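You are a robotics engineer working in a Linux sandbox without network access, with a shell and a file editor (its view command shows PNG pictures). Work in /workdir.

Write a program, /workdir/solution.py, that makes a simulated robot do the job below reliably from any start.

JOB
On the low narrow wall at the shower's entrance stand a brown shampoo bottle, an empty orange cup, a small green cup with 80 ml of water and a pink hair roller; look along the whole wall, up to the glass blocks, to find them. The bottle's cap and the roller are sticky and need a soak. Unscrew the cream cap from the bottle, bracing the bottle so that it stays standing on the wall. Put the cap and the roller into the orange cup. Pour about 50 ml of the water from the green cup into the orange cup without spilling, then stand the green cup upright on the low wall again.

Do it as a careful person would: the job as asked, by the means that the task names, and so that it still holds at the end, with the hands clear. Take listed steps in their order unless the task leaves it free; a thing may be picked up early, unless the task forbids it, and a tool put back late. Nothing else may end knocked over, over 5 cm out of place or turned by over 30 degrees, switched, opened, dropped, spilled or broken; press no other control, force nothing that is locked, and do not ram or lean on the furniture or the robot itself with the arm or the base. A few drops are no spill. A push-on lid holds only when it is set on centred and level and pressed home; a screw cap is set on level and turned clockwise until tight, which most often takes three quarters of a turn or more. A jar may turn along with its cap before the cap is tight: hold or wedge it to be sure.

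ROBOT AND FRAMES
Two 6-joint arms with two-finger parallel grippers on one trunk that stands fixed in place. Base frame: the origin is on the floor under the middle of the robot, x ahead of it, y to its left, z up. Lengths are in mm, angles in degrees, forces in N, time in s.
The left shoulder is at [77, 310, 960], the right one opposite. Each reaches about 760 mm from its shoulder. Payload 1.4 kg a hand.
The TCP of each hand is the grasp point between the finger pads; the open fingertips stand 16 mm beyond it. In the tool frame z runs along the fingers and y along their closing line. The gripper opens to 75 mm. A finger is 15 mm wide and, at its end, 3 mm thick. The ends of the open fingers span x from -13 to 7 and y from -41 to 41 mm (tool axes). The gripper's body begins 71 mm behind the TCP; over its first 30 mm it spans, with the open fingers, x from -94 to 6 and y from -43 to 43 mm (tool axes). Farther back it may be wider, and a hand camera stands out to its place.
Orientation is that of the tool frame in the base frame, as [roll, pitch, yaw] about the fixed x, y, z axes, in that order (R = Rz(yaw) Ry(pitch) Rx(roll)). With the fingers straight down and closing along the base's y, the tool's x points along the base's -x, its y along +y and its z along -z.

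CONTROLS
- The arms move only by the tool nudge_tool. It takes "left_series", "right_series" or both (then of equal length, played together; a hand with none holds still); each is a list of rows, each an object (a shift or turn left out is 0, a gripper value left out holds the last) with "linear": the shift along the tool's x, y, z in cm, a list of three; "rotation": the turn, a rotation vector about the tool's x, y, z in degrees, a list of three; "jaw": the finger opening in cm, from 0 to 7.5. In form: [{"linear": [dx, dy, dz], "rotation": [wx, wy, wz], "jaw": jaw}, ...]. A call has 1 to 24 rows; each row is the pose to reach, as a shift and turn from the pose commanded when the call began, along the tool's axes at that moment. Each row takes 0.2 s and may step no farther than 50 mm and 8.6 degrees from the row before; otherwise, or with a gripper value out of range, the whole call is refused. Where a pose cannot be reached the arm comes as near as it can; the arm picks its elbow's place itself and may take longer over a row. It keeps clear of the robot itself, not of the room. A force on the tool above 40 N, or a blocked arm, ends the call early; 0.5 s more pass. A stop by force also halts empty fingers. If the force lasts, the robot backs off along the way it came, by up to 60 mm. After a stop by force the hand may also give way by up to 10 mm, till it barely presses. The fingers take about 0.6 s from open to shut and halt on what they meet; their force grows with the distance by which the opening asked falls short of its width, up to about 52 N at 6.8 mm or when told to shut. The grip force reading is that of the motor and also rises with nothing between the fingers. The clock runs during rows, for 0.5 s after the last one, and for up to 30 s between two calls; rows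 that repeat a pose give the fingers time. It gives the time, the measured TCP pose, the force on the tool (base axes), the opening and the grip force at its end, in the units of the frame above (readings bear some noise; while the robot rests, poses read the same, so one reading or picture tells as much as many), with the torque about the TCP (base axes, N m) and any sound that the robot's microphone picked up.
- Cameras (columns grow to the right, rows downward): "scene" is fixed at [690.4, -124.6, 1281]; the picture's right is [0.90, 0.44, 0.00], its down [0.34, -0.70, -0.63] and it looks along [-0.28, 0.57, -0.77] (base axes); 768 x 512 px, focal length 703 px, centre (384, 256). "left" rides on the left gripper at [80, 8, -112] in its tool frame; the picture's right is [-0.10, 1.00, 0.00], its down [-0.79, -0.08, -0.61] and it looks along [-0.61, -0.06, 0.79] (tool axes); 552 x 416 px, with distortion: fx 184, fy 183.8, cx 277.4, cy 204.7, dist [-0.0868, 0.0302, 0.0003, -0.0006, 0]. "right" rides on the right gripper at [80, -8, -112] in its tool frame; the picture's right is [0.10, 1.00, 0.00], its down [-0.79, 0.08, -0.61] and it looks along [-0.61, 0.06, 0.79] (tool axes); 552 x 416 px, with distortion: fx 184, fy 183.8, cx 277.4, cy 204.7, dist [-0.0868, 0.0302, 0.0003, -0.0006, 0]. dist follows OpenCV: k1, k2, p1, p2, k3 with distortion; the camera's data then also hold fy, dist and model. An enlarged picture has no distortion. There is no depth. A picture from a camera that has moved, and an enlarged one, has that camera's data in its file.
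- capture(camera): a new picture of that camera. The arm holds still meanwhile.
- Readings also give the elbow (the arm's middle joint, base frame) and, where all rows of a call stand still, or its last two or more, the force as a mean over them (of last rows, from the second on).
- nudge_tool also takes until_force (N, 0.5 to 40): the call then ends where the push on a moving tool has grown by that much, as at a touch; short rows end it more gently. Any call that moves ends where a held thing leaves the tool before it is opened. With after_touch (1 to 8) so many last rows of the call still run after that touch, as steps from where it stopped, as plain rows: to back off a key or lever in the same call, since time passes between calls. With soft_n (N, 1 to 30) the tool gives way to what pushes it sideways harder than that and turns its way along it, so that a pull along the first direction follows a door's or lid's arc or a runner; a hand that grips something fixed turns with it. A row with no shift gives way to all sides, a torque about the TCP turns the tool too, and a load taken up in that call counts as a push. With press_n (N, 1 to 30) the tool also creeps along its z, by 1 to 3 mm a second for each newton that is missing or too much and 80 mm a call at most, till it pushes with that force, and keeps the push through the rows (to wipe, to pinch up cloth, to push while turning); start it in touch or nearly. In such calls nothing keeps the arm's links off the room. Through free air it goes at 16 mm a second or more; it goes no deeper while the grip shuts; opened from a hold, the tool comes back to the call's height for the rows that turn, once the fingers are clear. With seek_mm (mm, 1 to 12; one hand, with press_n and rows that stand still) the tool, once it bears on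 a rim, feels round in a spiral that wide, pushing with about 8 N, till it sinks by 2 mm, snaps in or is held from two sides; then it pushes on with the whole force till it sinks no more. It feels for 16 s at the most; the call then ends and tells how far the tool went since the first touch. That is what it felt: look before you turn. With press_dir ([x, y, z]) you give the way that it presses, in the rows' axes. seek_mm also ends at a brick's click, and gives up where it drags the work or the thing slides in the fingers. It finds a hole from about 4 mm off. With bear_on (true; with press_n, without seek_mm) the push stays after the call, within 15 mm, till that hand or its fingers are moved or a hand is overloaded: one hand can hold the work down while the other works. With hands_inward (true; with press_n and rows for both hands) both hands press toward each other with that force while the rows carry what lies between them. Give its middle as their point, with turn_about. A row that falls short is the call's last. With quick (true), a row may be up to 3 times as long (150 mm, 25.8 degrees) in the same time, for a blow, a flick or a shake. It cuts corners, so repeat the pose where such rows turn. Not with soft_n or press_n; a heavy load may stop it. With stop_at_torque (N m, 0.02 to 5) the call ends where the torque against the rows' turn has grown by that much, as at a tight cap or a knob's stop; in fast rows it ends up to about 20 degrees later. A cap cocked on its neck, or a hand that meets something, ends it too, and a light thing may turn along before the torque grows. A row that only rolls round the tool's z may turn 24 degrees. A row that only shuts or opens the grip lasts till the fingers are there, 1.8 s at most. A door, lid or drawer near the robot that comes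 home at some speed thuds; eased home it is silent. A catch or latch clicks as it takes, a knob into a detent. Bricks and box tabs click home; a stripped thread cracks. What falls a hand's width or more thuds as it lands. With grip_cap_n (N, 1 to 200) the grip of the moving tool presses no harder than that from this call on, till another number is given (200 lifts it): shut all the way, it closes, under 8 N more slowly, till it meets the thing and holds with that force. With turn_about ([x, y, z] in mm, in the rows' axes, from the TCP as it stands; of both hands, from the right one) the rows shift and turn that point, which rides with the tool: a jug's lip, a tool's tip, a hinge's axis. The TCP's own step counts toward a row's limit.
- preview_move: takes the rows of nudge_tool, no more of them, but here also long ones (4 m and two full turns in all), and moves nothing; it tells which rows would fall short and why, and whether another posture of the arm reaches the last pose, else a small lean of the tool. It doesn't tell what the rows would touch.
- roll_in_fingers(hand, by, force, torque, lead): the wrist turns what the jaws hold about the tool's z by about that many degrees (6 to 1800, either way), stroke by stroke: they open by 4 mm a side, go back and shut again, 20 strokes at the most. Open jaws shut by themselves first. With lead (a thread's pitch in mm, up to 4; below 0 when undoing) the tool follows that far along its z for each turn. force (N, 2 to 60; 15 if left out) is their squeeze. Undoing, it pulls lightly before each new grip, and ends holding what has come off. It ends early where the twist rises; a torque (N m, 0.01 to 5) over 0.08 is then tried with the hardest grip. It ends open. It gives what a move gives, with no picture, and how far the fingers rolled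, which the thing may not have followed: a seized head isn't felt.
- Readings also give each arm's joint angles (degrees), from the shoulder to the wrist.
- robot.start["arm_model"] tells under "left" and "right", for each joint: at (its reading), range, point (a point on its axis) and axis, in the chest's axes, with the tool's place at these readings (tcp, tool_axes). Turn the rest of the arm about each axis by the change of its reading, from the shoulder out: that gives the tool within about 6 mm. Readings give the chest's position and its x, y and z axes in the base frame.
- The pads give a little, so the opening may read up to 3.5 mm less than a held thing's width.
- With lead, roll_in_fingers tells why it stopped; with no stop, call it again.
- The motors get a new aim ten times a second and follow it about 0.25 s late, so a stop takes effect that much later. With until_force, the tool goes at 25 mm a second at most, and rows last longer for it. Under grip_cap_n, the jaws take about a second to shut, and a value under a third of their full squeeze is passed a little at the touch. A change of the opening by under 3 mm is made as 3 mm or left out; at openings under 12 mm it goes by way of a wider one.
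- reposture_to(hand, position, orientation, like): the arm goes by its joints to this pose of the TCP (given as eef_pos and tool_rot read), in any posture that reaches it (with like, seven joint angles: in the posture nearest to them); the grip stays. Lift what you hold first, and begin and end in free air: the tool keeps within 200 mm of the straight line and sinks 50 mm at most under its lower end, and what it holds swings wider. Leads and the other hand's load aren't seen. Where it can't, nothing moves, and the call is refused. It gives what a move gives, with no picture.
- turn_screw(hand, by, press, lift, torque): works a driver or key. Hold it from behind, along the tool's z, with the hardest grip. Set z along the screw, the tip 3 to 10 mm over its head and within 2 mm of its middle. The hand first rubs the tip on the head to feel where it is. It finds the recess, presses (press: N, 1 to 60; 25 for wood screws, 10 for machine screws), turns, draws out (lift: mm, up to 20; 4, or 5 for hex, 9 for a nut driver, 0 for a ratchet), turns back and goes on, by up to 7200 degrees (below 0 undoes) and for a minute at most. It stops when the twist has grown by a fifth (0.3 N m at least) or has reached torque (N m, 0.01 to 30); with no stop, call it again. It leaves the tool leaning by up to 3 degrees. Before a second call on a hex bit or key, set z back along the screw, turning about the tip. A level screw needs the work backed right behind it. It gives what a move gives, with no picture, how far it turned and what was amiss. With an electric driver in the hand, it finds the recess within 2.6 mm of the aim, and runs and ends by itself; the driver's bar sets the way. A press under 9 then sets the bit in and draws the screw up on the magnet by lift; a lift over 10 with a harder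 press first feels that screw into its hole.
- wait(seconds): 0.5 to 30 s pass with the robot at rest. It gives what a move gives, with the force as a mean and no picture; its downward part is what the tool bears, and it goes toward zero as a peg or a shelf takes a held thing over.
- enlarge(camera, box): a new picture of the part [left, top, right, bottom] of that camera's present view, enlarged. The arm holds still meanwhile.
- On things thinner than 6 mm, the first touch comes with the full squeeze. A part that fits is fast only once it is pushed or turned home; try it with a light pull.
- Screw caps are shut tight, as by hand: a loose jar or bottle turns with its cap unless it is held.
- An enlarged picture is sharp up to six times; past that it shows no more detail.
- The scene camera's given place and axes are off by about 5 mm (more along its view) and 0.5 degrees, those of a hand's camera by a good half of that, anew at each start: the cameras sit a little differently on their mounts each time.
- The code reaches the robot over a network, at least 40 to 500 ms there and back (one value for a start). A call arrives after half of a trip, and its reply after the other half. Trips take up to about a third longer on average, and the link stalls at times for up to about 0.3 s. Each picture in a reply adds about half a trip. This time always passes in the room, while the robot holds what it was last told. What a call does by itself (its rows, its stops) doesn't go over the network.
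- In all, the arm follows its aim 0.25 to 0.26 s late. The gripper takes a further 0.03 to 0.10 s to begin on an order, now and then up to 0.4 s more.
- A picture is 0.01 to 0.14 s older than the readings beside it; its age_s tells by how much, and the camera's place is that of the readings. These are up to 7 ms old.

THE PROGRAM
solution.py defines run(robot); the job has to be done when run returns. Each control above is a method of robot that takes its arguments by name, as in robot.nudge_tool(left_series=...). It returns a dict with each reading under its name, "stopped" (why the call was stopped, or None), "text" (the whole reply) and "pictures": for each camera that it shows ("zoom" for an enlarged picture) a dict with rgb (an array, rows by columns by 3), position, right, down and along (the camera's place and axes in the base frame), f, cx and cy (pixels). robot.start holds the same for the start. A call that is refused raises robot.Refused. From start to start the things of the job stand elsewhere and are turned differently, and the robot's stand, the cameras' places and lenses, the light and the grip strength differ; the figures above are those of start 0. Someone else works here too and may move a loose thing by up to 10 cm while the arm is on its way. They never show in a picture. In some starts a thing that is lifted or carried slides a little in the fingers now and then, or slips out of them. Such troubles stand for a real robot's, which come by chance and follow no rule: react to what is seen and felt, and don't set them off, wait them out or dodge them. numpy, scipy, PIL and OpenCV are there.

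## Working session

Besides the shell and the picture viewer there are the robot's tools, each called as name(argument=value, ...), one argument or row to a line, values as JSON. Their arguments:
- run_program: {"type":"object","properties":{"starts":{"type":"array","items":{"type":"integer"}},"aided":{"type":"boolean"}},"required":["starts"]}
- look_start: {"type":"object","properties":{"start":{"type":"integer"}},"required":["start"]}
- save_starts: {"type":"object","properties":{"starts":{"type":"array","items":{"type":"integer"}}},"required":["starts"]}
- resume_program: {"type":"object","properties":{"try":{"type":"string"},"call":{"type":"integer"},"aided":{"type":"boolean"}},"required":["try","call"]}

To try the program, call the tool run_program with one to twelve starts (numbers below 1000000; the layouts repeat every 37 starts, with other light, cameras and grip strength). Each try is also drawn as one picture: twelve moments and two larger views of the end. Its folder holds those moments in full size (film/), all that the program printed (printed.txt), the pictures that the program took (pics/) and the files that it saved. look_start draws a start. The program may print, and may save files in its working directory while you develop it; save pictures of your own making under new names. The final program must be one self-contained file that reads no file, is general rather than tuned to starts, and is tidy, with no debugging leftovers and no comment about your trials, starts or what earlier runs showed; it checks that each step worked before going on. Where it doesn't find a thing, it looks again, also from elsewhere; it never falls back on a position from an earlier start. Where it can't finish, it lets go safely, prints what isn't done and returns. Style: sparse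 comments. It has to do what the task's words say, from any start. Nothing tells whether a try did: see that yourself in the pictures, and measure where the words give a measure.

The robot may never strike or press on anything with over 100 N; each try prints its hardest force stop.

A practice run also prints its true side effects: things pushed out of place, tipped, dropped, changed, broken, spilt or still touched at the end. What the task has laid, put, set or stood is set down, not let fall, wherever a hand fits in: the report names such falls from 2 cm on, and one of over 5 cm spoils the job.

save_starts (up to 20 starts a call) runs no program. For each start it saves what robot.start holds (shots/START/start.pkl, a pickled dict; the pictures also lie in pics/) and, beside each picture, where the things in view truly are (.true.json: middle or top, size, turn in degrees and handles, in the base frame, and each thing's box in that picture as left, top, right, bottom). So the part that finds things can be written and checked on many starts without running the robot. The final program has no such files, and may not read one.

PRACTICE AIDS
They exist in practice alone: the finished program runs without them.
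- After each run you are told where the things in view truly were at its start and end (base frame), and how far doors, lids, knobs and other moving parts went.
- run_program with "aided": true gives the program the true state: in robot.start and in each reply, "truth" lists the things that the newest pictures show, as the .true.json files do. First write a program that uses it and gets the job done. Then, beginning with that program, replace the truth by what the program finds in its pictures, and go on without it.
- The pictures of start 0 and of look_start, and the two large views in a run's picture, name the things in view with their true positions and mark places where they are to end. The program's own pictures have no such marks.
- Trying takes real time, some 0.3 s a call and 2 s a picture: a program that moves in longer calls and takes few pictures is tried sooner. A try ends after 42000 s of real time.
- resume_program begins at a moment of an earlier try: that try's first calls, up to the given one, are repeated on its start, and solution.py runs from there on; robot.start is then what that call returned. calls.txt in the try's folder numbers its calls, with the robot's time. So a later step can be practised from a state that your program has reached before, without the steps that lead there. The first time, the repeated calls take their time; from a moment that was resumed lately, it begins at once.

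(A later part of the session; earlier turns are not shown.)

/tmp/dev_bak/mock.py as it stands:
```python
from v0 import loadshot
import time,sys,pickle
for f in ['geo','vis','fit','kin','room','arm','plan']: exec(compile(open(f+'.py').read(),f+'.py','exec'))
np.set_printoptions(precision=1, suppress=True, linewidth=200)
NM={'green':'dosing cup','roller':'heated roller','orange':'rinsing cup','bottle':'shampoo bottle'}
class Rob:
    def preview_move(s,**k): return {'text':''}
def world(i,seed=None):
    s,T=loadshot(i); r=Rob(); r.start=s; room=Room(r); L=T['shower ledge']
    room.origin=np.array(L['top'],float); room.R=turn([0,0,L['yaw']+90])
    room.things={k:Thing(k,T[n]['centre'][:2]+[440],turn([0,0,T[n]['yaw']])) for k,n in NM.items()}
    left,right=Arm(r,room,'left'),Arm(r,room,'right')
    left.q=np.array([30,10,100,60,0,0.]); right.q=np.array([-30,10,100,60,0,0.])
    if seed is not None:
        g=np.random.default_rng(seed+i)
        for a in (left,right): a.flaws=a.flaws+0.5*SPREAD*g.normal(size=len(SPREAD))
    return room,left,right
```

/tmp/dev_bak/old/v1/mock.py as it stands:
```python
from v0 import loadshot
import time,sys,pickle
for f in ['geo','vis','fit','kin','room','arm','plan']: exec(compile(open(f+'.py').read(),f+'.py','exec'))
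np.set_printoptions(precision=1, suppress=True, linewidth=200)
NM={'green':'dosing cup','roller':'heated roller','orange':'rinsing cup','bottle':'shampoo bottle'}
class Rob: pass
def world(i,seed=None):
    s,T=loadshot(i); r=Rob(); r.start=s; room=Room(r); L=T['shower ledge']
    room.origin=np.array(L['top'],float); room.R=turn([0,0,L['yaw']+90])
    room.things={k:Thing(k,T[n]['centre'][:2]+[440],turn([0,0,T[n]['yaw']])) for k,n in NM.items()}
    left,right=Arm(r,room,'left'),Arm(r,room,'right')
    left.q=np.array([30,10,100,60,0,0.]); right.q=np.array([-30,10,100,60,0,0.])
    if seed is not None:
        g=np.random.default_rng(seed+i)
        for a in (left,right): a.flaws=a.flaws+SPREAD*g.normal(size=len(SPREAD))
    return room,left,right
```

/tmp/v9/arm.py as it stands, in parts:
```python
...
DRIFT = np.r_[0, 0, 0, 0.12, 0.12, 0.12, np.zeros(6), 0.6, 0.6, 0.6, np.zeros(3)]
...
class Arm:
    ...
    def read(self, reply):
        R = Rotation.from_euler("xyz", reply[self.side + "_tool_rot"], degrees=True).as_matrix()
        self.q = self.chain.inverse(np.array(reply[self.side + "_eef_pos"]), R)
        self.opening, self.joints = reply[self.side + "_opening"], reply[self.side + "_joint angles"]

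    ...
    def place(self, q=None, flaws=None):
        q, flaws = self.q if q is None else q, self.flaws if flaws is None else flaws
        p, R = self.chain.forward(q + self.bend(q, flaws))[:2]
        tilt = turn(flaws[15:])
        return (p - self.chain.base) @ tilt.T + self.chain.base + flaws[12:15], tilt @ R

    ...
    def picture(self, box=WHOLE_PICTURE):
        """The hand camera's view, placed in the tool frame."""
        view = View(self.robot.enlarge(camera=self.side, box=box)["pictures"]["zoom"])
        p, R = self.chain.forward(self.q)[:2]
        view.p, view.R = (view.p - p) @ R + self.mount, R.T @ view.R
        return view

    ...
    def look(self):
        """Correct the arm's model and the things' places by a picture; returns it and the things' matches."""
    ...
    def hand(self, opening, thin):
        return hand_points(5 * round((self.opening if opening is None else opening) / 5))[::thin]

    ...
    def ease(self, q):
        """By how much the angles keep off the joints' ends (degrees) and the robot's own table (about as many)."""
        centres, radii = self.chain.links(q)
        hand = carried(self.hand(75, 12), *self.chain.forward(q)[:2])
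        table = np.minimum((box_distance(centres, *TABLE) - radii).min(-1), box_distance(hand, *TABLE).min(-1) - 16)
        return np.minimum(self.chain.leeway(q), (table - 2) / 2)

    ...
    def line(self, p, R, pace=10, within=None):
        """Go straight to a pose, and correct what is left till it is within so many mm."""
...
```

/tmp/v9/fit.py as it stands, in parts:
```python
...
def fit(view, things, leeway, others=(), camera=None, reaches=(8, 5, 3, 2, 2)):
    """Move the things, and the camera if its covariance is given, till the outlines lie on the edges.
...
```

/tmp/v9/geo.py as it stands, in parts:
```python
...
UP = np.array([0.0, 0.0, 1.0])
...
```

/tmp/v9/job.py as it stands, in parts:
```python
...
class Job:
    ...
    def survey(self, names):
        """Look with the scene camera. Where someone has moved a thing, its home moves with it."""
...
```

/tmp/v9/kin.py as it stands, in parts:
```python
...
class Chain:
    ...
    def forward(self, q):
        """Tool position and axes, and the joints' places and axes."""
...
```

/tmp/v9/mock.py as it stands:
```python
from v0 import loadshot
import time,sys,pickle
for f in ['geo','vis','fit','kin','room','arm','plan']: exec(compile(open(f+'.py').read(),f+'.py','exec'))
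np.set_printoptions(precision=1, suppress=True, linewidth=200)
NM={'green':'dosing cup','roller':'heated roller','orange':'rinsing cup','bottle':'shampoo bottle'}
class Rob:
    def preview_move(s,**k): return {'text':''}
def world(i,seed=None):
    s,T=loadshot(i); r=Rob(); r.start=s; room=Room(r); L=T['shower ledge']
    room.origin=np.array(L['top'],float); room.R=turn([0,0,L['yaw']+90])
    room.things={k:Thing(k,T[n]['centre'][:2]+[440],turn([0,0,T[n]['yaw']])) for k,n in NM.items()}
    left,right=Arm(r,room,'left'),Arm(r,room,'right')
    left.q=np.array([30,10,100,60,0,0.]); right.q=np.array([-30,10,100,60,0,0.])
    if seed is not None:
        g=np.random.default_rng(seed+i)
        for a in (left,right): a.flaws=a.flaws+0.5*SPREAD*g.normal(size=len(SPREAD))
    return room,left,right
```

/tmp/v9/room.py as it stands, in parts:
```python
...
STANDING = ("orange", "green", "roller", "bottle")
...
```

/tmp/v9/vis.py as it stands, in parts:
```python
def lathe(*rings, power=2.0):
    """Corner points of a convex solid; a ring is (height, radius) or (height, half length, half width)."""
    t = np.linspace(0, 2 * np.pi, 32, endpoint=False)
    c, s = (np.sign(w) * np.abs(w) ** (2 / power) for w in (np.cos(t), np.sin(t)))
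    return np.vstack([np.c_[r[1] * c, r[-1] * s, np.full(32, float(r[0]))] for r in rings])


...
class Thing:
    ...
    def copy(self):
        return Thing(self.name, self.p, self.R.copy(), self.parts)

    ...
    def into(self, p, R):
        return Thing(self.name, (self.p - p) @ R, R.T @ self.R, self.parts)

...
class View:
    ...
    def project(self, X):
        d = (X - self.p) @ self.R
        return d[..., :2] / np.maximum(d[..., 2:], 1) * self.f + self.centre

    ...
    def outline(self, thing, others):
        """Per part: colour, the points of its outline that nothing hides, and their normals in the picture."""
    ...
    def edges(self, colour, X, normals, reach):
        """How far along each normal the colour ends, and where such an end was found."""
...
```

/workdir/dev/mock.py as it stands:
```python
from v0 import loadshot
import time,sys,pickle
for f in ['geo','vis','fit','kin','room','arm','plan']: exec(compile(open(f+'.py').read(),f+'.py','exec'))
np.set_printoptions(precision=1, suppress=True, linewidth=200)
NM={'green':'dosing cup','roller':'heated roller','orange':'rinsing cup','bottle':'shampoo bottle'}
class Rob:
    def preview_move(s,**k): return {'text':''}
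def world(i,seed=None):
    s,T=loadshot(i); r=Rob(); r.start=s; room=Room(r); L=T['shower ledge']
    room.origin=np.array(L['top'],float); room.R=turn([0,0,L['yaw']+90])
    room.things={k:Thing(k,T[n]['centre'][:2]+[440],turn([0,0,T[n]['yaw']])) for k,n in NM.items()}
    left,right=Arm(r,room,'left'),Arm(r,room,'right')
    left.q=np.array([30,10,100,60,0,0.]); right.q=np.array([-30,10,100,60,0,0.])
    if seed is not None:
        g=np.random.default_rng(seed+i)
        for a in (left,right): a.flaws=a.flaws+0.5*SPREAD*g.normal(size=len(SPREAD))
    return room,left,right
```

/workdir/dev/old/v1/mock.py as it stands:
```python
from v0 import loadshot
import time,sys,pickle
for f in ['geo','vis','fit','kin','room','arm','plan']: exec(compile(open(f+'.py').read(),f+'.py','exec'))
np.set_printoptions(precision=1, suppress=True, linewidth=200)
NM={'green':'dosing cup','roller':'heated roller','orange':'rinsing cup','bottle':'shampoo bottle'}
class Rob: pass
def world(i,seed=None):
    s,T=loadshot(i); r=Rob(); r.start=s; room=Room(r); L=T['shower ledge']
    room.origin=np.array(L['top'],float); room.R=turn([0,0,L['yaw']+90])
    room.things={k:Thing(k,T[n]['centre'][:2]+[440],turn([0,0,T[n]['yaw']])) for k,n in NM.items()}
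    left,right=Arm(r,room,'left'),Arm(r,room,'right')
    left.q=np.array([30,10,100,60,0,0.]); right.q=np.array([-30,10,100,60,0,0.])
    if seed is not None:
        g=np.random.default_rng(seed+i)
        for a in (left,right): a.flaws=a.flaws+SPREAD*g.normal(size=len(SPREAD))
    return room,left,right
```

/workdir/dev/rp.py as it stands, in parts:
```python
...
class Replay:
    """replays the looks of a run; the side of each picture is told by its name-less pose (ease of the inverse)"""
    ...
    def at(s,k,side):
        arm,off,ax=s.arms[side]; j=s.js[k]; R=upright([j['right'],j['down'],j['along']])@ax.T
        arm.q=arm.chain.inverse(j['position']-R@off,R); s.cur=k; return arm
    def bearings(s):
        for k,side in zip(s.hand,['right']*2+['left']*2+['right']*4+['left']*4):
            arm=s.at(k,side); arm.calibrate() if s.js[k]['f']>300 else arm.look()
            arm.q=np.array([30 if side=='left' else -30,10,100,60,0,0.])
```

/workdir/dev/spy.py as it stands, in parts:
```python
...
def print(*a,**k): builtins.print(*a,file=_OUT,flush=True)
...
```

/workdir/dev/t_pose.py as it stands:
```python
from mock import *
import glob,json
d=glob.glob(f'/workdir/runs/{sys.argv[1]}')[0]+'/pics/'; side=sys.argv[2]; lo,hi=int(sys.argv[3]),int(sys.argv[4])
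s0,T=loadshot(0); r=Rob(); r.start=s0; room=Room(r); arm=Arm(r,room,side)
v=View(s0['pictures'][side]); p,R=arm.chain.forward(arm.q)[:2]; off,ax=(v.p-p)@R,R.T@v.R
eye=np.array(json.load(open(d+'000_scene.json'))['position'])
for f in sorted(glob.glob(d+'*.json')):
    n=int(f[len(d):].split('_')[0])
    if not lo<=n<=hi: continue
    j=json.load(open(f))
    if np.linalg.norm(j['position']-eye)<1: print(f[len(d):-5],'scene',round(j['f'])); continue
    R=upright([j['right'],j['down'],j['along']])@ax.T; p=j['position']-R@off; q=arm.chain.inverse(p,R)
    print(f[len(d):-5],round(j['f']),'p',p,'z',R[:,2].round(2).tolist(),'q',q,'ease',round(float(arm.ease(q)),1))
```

View /tmp/a.png

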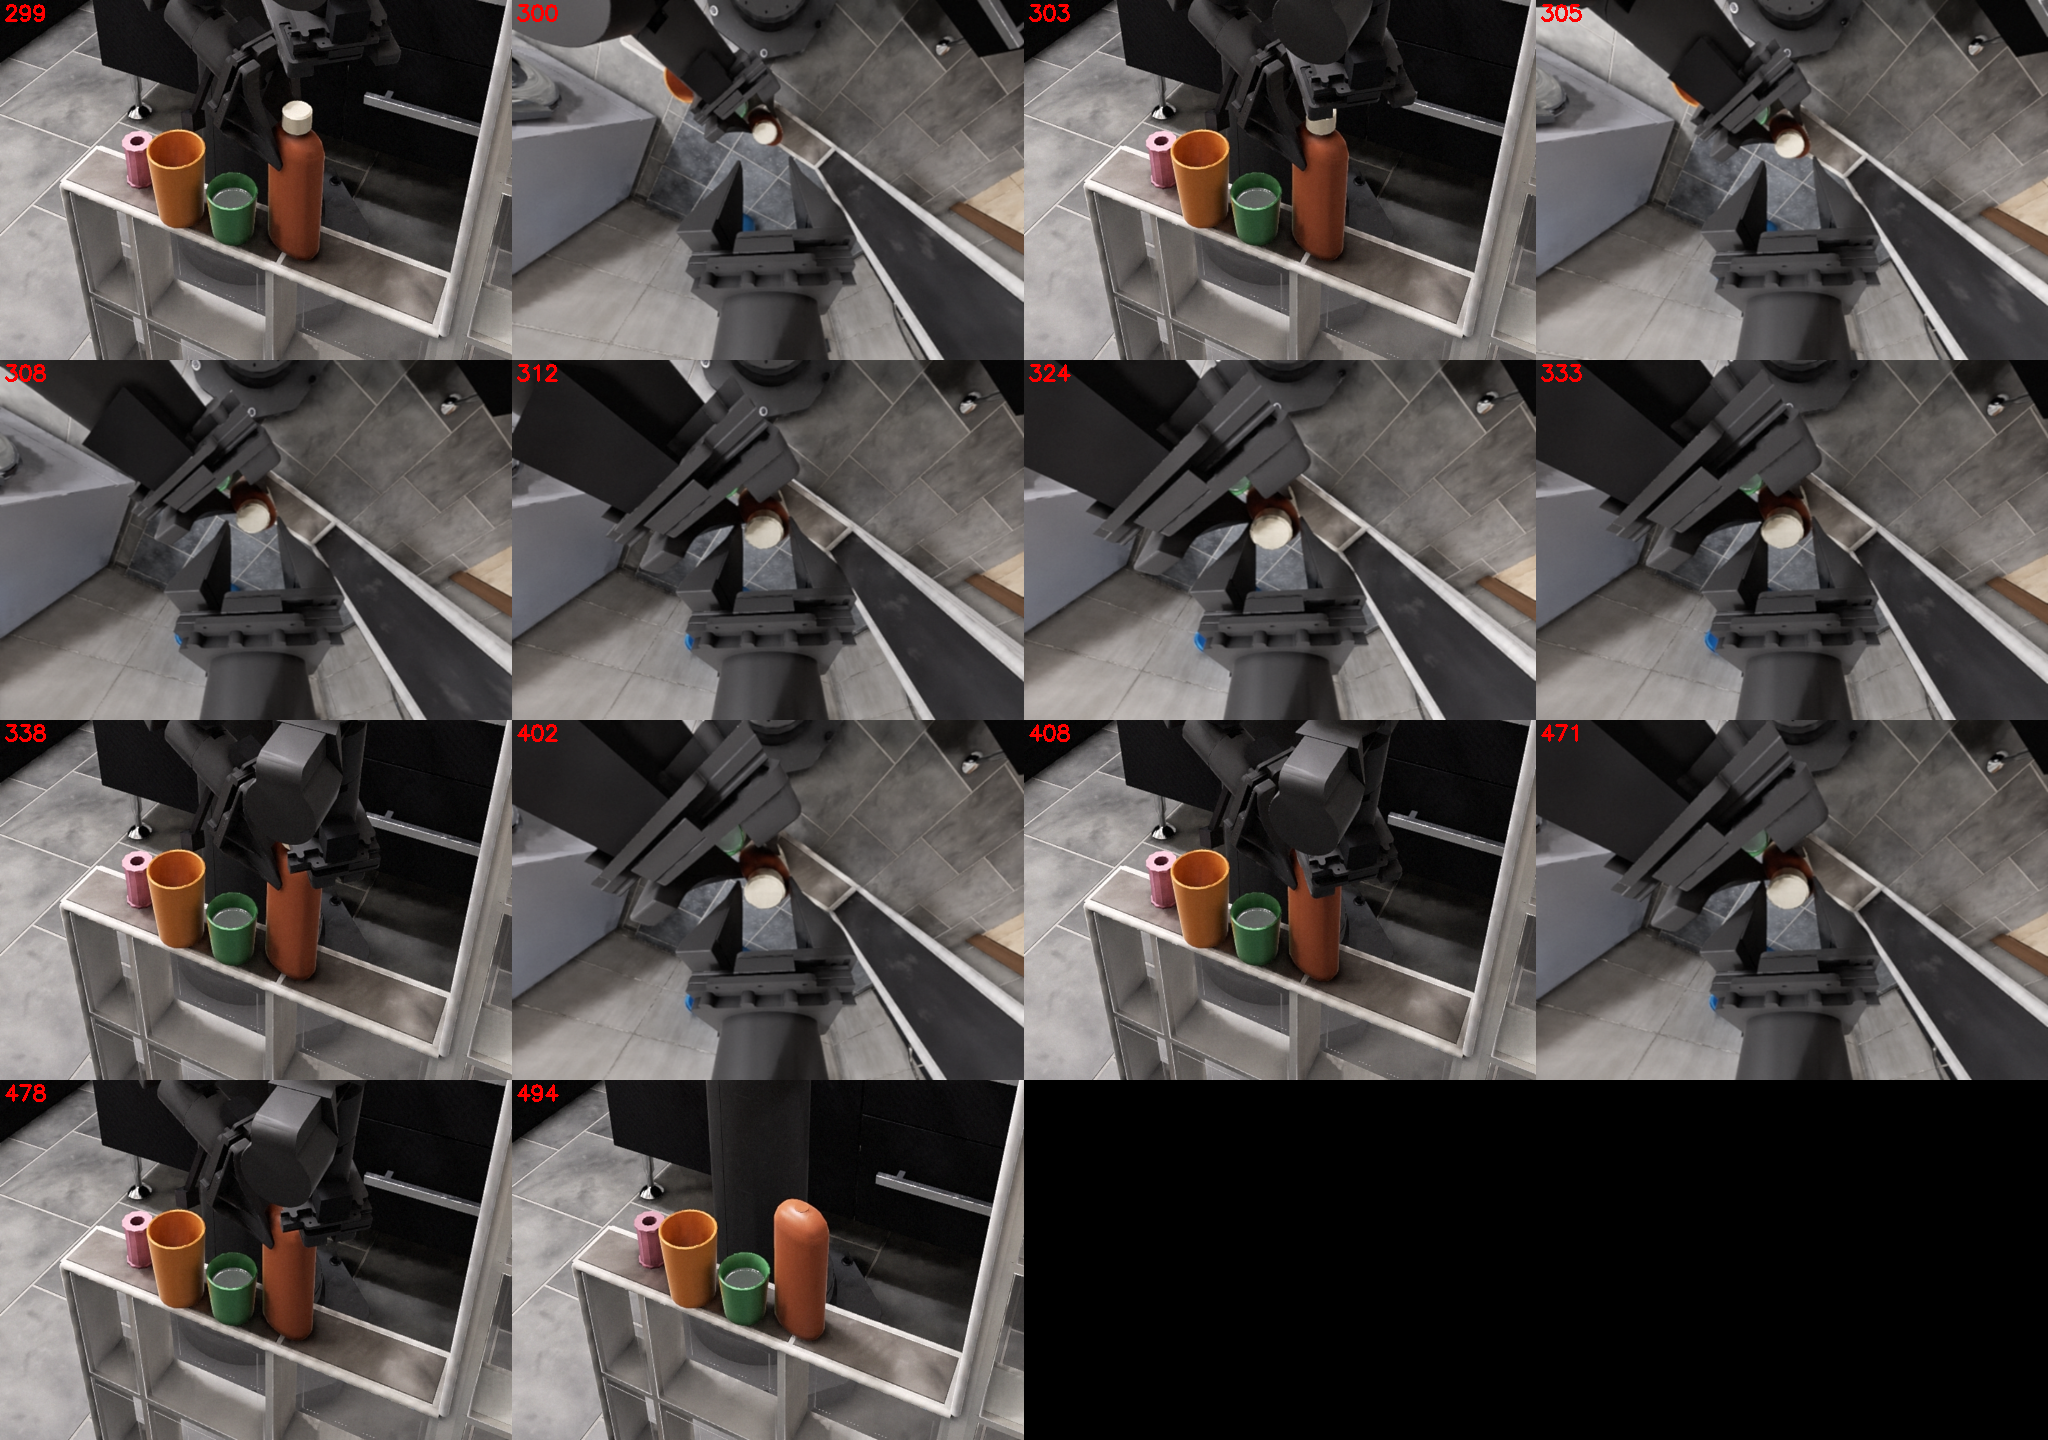

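```bash
cd /workdir/dev && cat > t_cap2.py <<'P'
from rp import *
TOP=[("cream",lathe((183.4,15.5),(185.4,14)))]
sheet=[]
for run in sorted(glob.glob('/workdir/runs/'+sys.argv[1]))[int(sys.argv[2])::2]:
    name=run.split('/')[-1]; grip=186 if name>='065' else 182
    try: r=Replay(name); r.bearings()
    except Exception as e: print(name,'skip',e); continue
    out=[]
    for k in r.hand[12:]:
        if r.js[k]['f']>300 or not 680<r.js[k]['position'][2]<900: continue
        best=None; im=cv2.imread(r.zs[k]); hsv=cv2.cvtColor(im[188:205,268:286],cv2.COLOR_BGR2HSV).reshape(-1,3)
        if np.median(hsv[:,2])<100 or np.median(hsv[:,1])>70: continue
        for side in 'left','right':
            arm=r.at(k,side); view=arm.picture(); p,R=arm.place()
            if R[2,2]>-0.88: continue
            b=Thing('bottle',p-grip*UP,parts=TOP).into(p,R); b0=b.copy()
            (m,),_=fit(view,[b],[[8,8,8,0,0,0]],reaches=(8,5,3,2,2,1.5))
            d=b.p-b0.p
            if m.share>0.7 and arm.ease(arm.q)>-3 and (best is None or abs(d[1])<abs(best[1][1])): best=side,d,m,round(np.degrees(np.arctan2(-R[2,2],-R[2,0]))),round(p[2]),R@d
        if best: out.append(f'{k}{best[0][0]} z{best[4]} p{best[3]} ({best[1][0]:.0f},{best[1][1]:.0f},{best[1][2]:.0f})')
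    print(name,' | '.join(out),flush=True)
P
(python3 t_cap2.py '06[17]_*' 0 > /tmp/a0.txt 2>&1 &); python3 t_cap2.py '06[17]_*' 1 > /tmp/a1.txt 2>&1; sleep 15; cat /tmp/a0.txt /tmp/a1.txt | sort | cut -c1-520
```

```text
061_start259 331l z620 p90 (2,-7,0) | 358l z620 p90 (2,-6,-2) | 372l z734 p91 (-2,-1,4) | 386l z576 p90 (-1,-0,2) | 393l z574 p90 (-1,-0,2)
061_start260 59l z621 p90 (-0,0,-3) | 174l z620 p100 (-1,-2,-3) | 210r z575 p103 (4,-2,-2)
061_start262 200l z620 p110 (-1,0,2) | 211l z621 p110 (-1,-0,-0) | 223l z622 p110 (0,-0,1) | 246l z759 p115 (1,0,-2)
061_start265 176l z617 p110 (1,0,-1) | 187l z623 p110 (-1,-1,0) | 191l z623 p110 (-1,-1,1) | 194l z627 p110 (-1,-1,1) | 255l z618 p100 (2,2,-2) | 269l z613 p100 (5,-1,-8) | 280l z614 p100 (6,-2,-8) | 292l z614 p100 (6,-1,-8) | 302l z615 p100 (6,-1,-7) | 375l z615 p100 (-2,0,3) | 444l z610 p100 (1,-1,-3) | 576l z618 p100 (-5,0,5) | 585l z617 p100 (-7,-3,3) | 608l z573 p100 (4,-0,-7) | 611l z578 p100 (4,-0,-7) | 617l z559 p100 (4,-0,-7)
061_start267 191l z619 p90 (-2,-2,0) | 207l z625 p88 (5,0,-4) | 211l z624 p90 (5,-0,-4) | 276l z620 p100 (-2,-0,0) | 289l z620 p100 (1,-3,-2) | 304l z622 p100 (-0,-2,-1) | 336l z578 p100 (1,-0,-1) | 340l z558 p100 (1,-0,-1)
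061_start270 288l z620 p110 (1,1,-2) | 300l z620 p110 (0,0,-1) | 310l z619 p110 (-1,-1,-2) | 326l z620 p110 (-0,-0,-1) | 335l z743 p115 (2,0,0) | 348l z580 p112 (2,0,-0)
061_start276 
061_start278 159l z619 p110 (-1,-0,-1) | 165l z623 p110 (-3,-0,1) | 170l z623 p110 (-2,-0,-1) | 172l z628 p110 (-2,-0,-1) | 234l z619 p100 (0,0,-2) | 249l z619 p100 (-2,-2,-0) | 283l z621 p100 (1,-2,-2) | 306l z576 p100 (-1,-0,-1) | 310l z578 p100 (-1,-0,-1)
061_start282 skip list index out of range
061_start287 66l z619 p90 (0,-3,1) | 80l z623 p90 (-0,-0,-3) | 83l z624 p91 (-1,-0,-2) | 144l z619 p100 (1,1,2) | 199l z578 p101 (0,-1,3) | 204l z576 p101 (1,-1,2) | 208l z557 p101 (1,-1,2)
061_start290 242l z621 p110 (0,0,1) | 257l z619 p110 (3,1,-3) | 268l z619 p110 (4,1,-5) | 279l z619 p110 (4,2,-6)
061_start295 291l z623 p110 (-1,1,1) | 305l z621 p110 (3,-1,0) | 315l z622 p110 (3,-2,-2) | 324l z622 p111 (3,-2,-3) | 335l z622 p110 (2,-2,-3) | 346l z744 p114 (3,0,-2) | 359l z582 p111 (2,-0,-1) | 362l z583 p111 (2,0,-1)
067_start276 221l z626 p90 (0,0,0) | 266l z737 p94 (-1,-1,3)
067_start282 153l z644 p90 (-0,1,17) | 156l z620 p90 (0,0,-6) | 220l z627 p110 (-0,-0,0) | 237l z626 p110 (2,1,-1) | 249l z627 p110 (3,1,-2) | 261l z739 p116 (4,-0,-1) | 275l z582 p111 (4,0,-2) | 278l z584 p111 (4,0,-2) | 282l z564 p111 (4,0,-3)
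067_start301 237l z626 p90 (-1,-0,0) | 249l z626 p90 (-0,-0,0) | 262l z628 p90 (-1,0,0) | 278l z629 p90 (0,-1,0) | 288l z748 p93 (-0,-1,3) | 301l z576 p90 (2,-0,1) | 306l z575 p90 (1,-0,1)
067_start302 170l z619 p110 (2,-1,-4) | 177l z624 p110 (-0,-1,-3) | 244l z622 p100 (4,2,-3) | 312l z617 p100 (5,-0,-8) | 402l z614 p100 (8,1,-12) | 467l z636 p100 (10,-0,9) | 471l z612 p100 (9,1,-14)
067_start303 170l z618 p110 (2,0,-5) | 182l z627 p109 (3,0,-2) | 185l z626 p110 (4,0,-4) | 190l z624 p113 (5,0,-4) | 254l z627 p100 (-2,-1,3) | 269l z625 p101 (-0,0,-0) | 282l z624 p100 (-2,-0,-1) | 292l z626 p101 (-1,-2,0) | 319l z579 p101 (1,-0,2) | 322l z579 p101 (1,-0,2) | 329l z558 p101 (1,-0,2)
067_start304 196l z643 p100 (-3,-2,24) | 201l z619 p100 (2,-1,-7) | 277l z624 p100 (2,1,2) | 288l z624 p101 (-1,0,1) | 299l z624 p101 (-1,-1,-1) | 331l z558 p101 (-1,-0,2)
067_start305 285l z648 p110 (1,0,20) | 289l z625 p110 (1,0,-3) | 302l z625 p110 (1,1,-1) | 318l z626 p110 (2,0,-2) | 331l z626 p110 (1,-1,-2) | 344l z734 p115 (3,0,-4) | 357l z579 p110 (3,0,-5) | 360l z581 p110 (4,0,-5) | 365l z561 p110 (4,0,-5)
067_start306 172l z617 p110 (1,-1,-4) | 182l z624 p110 (-3,-1,-2) | 214l z643 p90 (1,-0,16) | 295l z624 p100 (1,-0,-2) | 306l z625 p100 (1,-2,-0) | 316l z626 p100 (-0,0,-1) | 326l z627 p100 (0,-0,-0) | 355l z577 p100 (1,-0,-0) | 361l z557 p100 (1,-0,-1)
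067_start307 297l z623 p100 (2,1,-2) | 308l z622 p101 (0,-1,-3) | 322l z623 p101 (-0,-1,-2) | 335l z624 p101 (-1,-2,-2) | 367l z558 p100 (-0,-0,-1)
067_start308 203l z645 p90 (-5,-2,25) | 276l z626 p100 (-0,-0,1) | 291l z626 p100 (-2,1,2) | 302l z627 p101 (-3,-1,1) | 313l z627 p100 (-1,-1,1) | 327l z746 p104 (0,-0,5) | 340l z578 p101 (1,-0,3) | 342l z578 p101 (1,-0,3)
067_start309 185l z623 p90 (1,0,-6) | 269l z623 p108 (10,3,5) | 316l z630 p90 (4,1,-0) | 346l z633 p90 (0,2,3) | 358l z631 p90 (2,1,0) | 385l z632 p90 (1,1,2) | 433l z648 p110 (-1,-0,21) | 439l z624 p110 (-0,0,1) | 450l z756 p114 (6,0,-4) | 462l z581 p109 (4,-0,-4) | 469l z581 p109 (4,-0,-4)
067_start310 62l z641 p110 (-1,-2,23) | 69l z619 p110 (1,-2,-2) | 80l z625 p111 (-3,-1,-2) | 83l z626 p110 (-3,-1,-2) | 86l z629 p111 (-3,-1,-2) | 154l z620 p100 (3,0,-4) | 168l z613 p100 (7,-1,-12) | 180l z614 p100 (5,0,-11) | 193l z612 p100 (7,-1,-13) | 205l z725 p104 (6,-1,-6) | 218l z569 p99 (7,-1,-9) | 222l z573 p98 (7,-1,-9)
```

```bash
cd /workdir/dev && python3 t_pose.py 067_start310 right 110 156 | cut -c1-130; python3 t_pose.py 061_start265 right 205 256 | cut -c1-130; cat > t_cap3.py <<'P'
from rp import *
import copy
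CASES={'067_start302':(261,287,[300,305,308,312,324,333]),}
exec(open('cases.py').read())
def draw(view,thing,others):
    S=6; im=cv2.resize(cv2.convertScaleAbs(view.raw[...,::-1],alpha=1.4),None,fx=S,fy=S,interpolation=cv2.INTER_CUBIC)
    for colour,X,n in view.outline(thing,others):
        off,found=view.edges(colour,X,n,4); q=view.project(X)
        for a,b,f in zip(q,q+n*off[:,None],found):
            cv2.circle(im,((a+.5)*S).round().astype(int).tolist(),2,(0,255,0) if f else (0,0,255),-1)
            if f: cv2.line(im,((a+.5)*S).round().astype(int).tolist(),((b+.5)*S).round().astype(int).tolist(),(255,255,0),1)
    return cv2.resize(im[115*S:235*S,225*S:335*S],(330,360))
rows=[]
for name,(sc,hold,ks) in CASES.items():
    r=Replay(name); r.bearings(); room=r.room; room.things={}; room.sighted={}
    r.cur=max(k for k in r.scene if k<=sc); room.survey(STANDING)
    h=r.at(hold,'right'); h.opening=62; h.look(); h.opening=39; h.parked=False; ims=[]
    for k in ks:
        arm=r.at(k,'left'); arm.opening=44; before=arm.place()[0]; b=room.things['bottle'].p
        if k==ks[0]: arm.doubt=arm.doubt+np.diag(DRIFT**2)*8
        view,m=arm.look(); read=arm.chain.forward(arm.q)[0]
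        print(name,k,'offset',arm.place()[0]-read,'jump',arm.place()[0]-before,'bottle',room.things['bottle'].p-b,{n[0]:(round(x.share,2),x.hits) for n,x in m.items()})
        ims.append(draw(view,room.things['bottle'],room.things.values()))
    rows.append(np.hstack((ims+[0*ims[0]]*6)[:6]))
cv2.imwrite('/tmp/a.png',np.vstack(rows))
P
echo > cases.py; python3 t_cap3.py
```

```text
111_zoom scene 1053
114_zoom 173 p [307.4 220.5 621.8] z [0.18, 0.76, -0.63] q [ 61.8  77.8  81.3 -29.1  11.6  -6.9] ease 23.3
121_zoom 173 p [316.4 235.6 601.8] z [0.22, 0.87, -0.45] q [ 61.2  87.3  78.3 -48.1  12.9  -5.3] ease 20.2
125_zoom 173 p [317.9 255.1 592.1] z [0.23, 0.93, -0.29] q [ 61.6  97.   69.2 -59.1  14.   -3.7] ease 8.9
134_zoom scene 1053
135_zoom 173 p [347.5 276.  679.8] z [-0.19, -0.1, -0.98] q [59.8 94.4 13.8 82.3  6.4 31. ] ease -21.0
139_zoom scene 1053
144_zoom 173 p [345.  272.9 674.7] z [-0.19, -0.1, -0.98] q [59.8 94.9 13.8 81.9  6.5 31.6] ease -21.0
151_zoom 173 p [340.5 271.2 644.5] z [-0.19, -0.1, -0.98] q [60.  97.4 13.8 79.3  6.8 31.4] ease -21.0
154_zoom 173 p [337.2 266.4 619.1] z [-0.2, -0.09, -0.98] q [60.  99.5 13.8 77.1  7.1 31.7] ease -21.0
155_zoom scene 1053
213_zoom scene 982
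214_zoom 173 p [323.3 183.3 670.5] z [0.19, 0.71, -0.67] q [ 58.5  65.2  92.9 -24.6  11.9  -8.6] ease 30.1
218_zoom scene 982
224_zoom 173 p [322.  183.1 607.4] z [0.19, 0.71, -0.68] q [ 58.7  76.9  85.9 -29.1  11.8  -9.1] ease 29.3
227_zoom 173 p [331.4 204.4 585.8] z [0.24, 0.84, -0.49] q [ 58.2  87.3  81.5 -48.2  13.9  -6.6] ease 26.9
234_zoom 173 p [334.4 222.6 568.7] z [0.25, 0.9, -0.36] q [ 58.5  97.3  72.  -57.6  14.7  -4. ] ease 11.0
244_zoom scene 982
245_zoom 173 p [360.  245.7 716.3] z [-0.12, -0.16, -0.98] q [59.  91.4 13.8 86.2  1.2 27.8] ease -21.0
248_zoom scene 982
250_zoom 173 p [358.6 242.5 670.2] z [-0.12, -0.15, -0.98] q [58.9 95.2 13.8 82.3  1.5 27.5] ease -21.0
252_zoom 173 p [353.8 238.1 642. ] z [-0.13, -0.16, -0.98] q [59.1 97.6 13.8 80.2  1.5 27.8] ease -21.0
253_zoom scene 982
255_zoom 173 p [351.6 235.6 616.9] z [-0.13, -0.15, -0.98] q [59.1 99.7 13.8 77.9  1.6 28. ] ease -21.0Traceback (most recent call last):
  File "/workdir/dev/t_cap3.py", line 19, in <module>
    arm=r.at(k,'left'); arm.opening=44; before=arm.place()[0]; b=room.things['bottle'].p
                                                                 ~~~~~~~~~~~^^^^^^^^^^
KeyError: 'bottle'
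```

View /tmp/a.png

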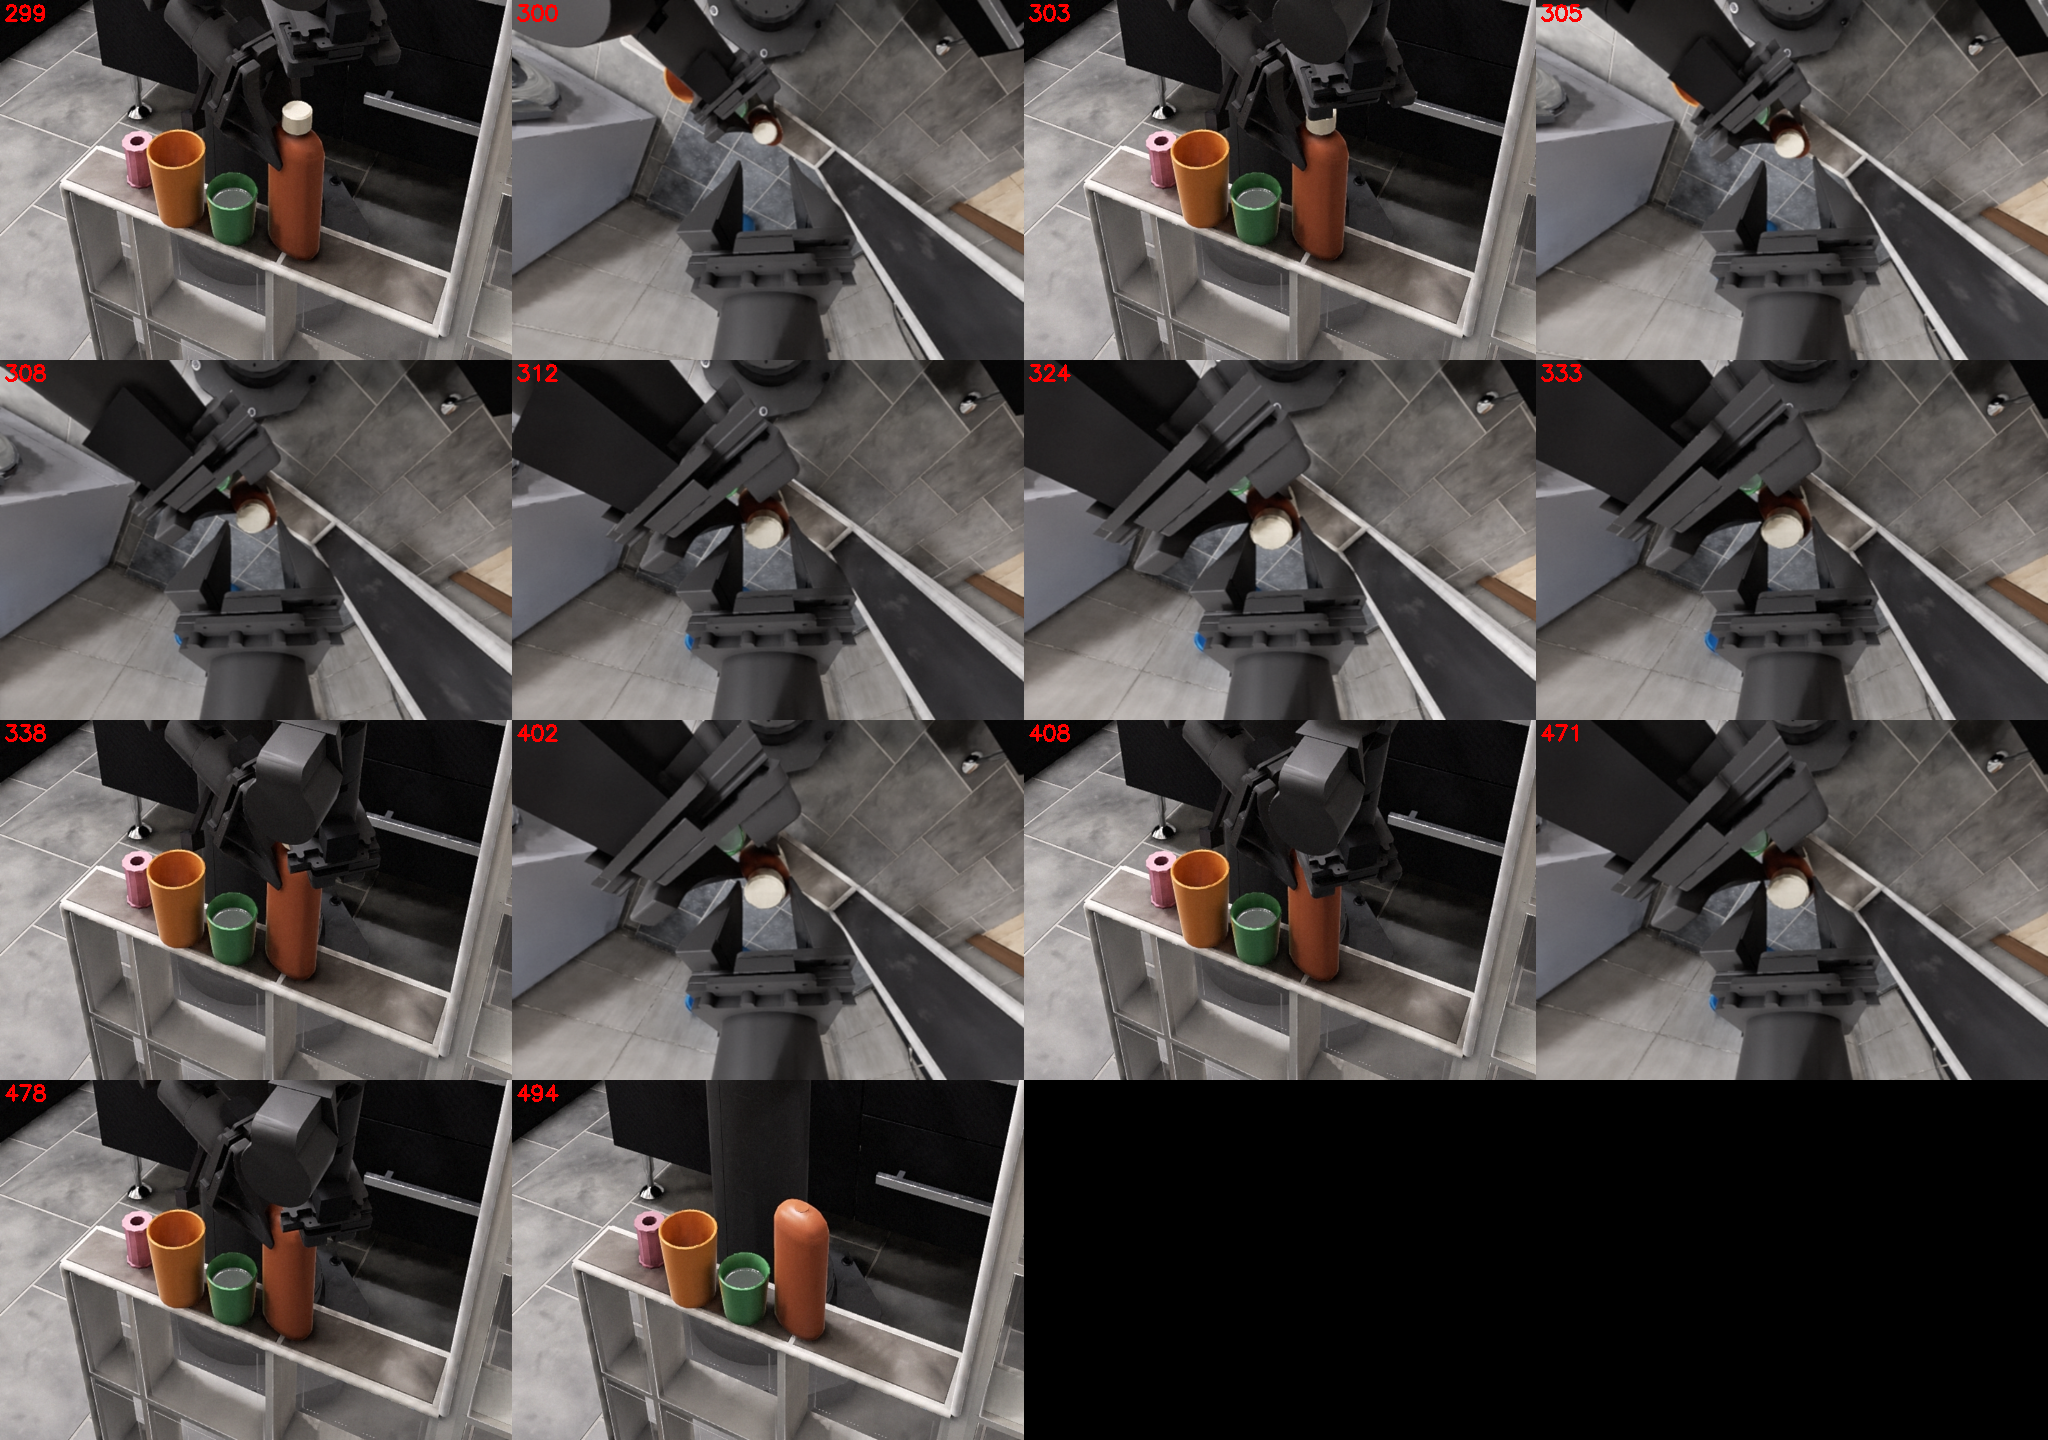

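```bash
cd /workdir/dev && cat > cases.py <<'P'
CASES={'067_start302':(270,287,[300,305,308,312,324,333]),'067_start310':(111,125,[135,144,151,154,168,180]),'061_start265':(213,234,[245,250,252,255,269,280])}
P
sed -i 's/r.cur=max(k for k in r.scene if k<=sc); room.survey(STANDING)/r.cur=max(k for k in r.scene if k<=sc); room.survey(STANDING); r.cur=min(k for k in r.scene if k>hold); room.survey([n for n in STANDING if n not in room.things])/' t_cap3.py; python3 t_cap3.py
```

```text
067_start302 300 offset [-2.5  7.2  2.9] jump [1.4 0.5 0.6] bottle [-1.3 -0.1 -0. ] {'o': (1.0, 5), 'g': (1.0, 3), 'r': (0.0, 0), 'b': (0.74, 34)}
067_start302 305 offset [-2.2  7.1  3.2] jump [-0.3 -0.3  0.5] bottle [0.1 0.  0. ] {'o': (0.5, 1), 'g': (1.0, 1), 'r': (0.0, 0), 'b': (0.71, 37)}
067_start302 308 offset [-1.8  7.4  3.1] jump [-0.   0.1 -0. ] bottle [0.9 1.7 0. ] {'o': (0.0, 0), 'g': (0.0, 0), 'r': (0.0, 0), 'b': (0.65, 32)}
067_start302 312 offset [-4.1  6.5 11.9] jump [-2.6 -1.1  9. ] bottle [0. 0. 0.] {'o': (0.0, 0), 'g': (0.0, 0), 'r': (0.0, 0), 'b': (0.44, 18)}
067_start302 324 offset [-3.8  6.4 12. ] jump [ 0.1 -0.  -0. ] bottle [0. 0. 0.] {'o': (0.0, 0), 'g': (0.0, 0), 'r': (0.0, 0), 'b': (0.49, 19)}
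067_start302 333 offset [-3.7  6.3 11.9] jump [ 0.1 -0.1 -0. ] bottle [0. 0. 0.] {'o': (0.0, 0), 'g': (0.0, 0), 'r': (0.0, 0), 'b': (0.49, 20)}
067_start310 135 offset [-1.6  5.8  5.4] jump [ 0.3 -1.4  4.7] bottle [-0.4 -0.1 -0. ] {'o': (1.0, 2), 'g': (1.0, 3), 'r': (0.0, 0), 'b': (0.71, 37)}
067_start310 144 offset [-1.6  5.4  6.5] jump [-0.2 -0.3  1.1] bottle [ 0.4 -1.   0. ] {'o': (0.0, 0), 'g': (1.0, 2), 'r': (0.0, 0), 'b': (0.66, 33)}
067_start310 151 offset [-0.7  5.3  6.5] jump [ 0.3 -0.1 -0.1] bottle [0. 0. 0.] {'o': (0.0, 0), 'g': (0.0, 0), 'r': (0.0, 0), 'b': (0.58, 29)}
067_start310 154 offset [-0.3  5.   6.6] jump [-0.1 -0.1  0.1] bottle [0. 0. 0.] {'o': (0.0, 0), 'g': (0.0, 0), 'r': (0.0, 0), 'b': (0.54, 20)}
067_start310 168 offset [-0.7  5.5  3.9] jump [-0.5  0.4 -2.8] bottle [0. 0. 0.] {'o': (0.0, 0), 'g': (0.0, 0), 'r': (0.0, 0), 'b': (0.66, 25)}
067_start310 180 offset [-0.6  5.5  3.8] jump [ 0.1  0.  -0. ] bottle [0. 0. 0.] {'o': (0.0, 0), 'g': (0.0, 0), 'r': (0.0, 0), 'b': (0.64, 21)}
061_start265 245 offset [-6.   1.9  1.7] jump [2.  0.  0.8] bottle [-1.9 -1.1 -0. ] {'o': (1.0, 7), 'g': (0.0, 0), 'r': (0.0, 0), 'b': (0.7, 33)}
061_start265 250 offset [-5.4  2.5  1.8] jump [ 0.3  0.3 -0.1] bottle [-0.1 -0.8  0. ] {'o': (0.0, 0), 'g': (0.0, 0), 'r': (0.0, 0), 'b': (0.77, 41)}
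061_start265 252 offset [-5.5  2.8  1.9] jump [-0.3  0.1  0. ] bottle [-0.6  0.1  0. ] {'o': (0.0, 0), 'g': (0.0, 0), 'r': (0.0, 0), 'b': (0.67, 33)}
061_start265 255 offset [-5.5  2.9  2.1] jump [-0.2 -0.2  0.1] bottle [0. 0. 0.] {'o': (0.0, 0), 'g': (0.0, 0), 'r': (0.0, 0), 'b': (0.54, 20)}
061_start265 269 offset [-5.   2.6  2.1] jump [ 0.4 -0.2 -0. ] bottle [0. 0. 0.] {'o': (0.0, 0), 'g': (0.0, 0), 'r': (0.0, 0), 'b': (0.47, 19)}
061_start265 280 offset [-5.2  2.7  2.1] jump [-0.2  0.1  0. ] bottle [0. 0. 0.] {'o': (0.0, 0), 'g': (0.0, 0), 'r': (0.0, 0), 'b': (0.45, 18)}
```

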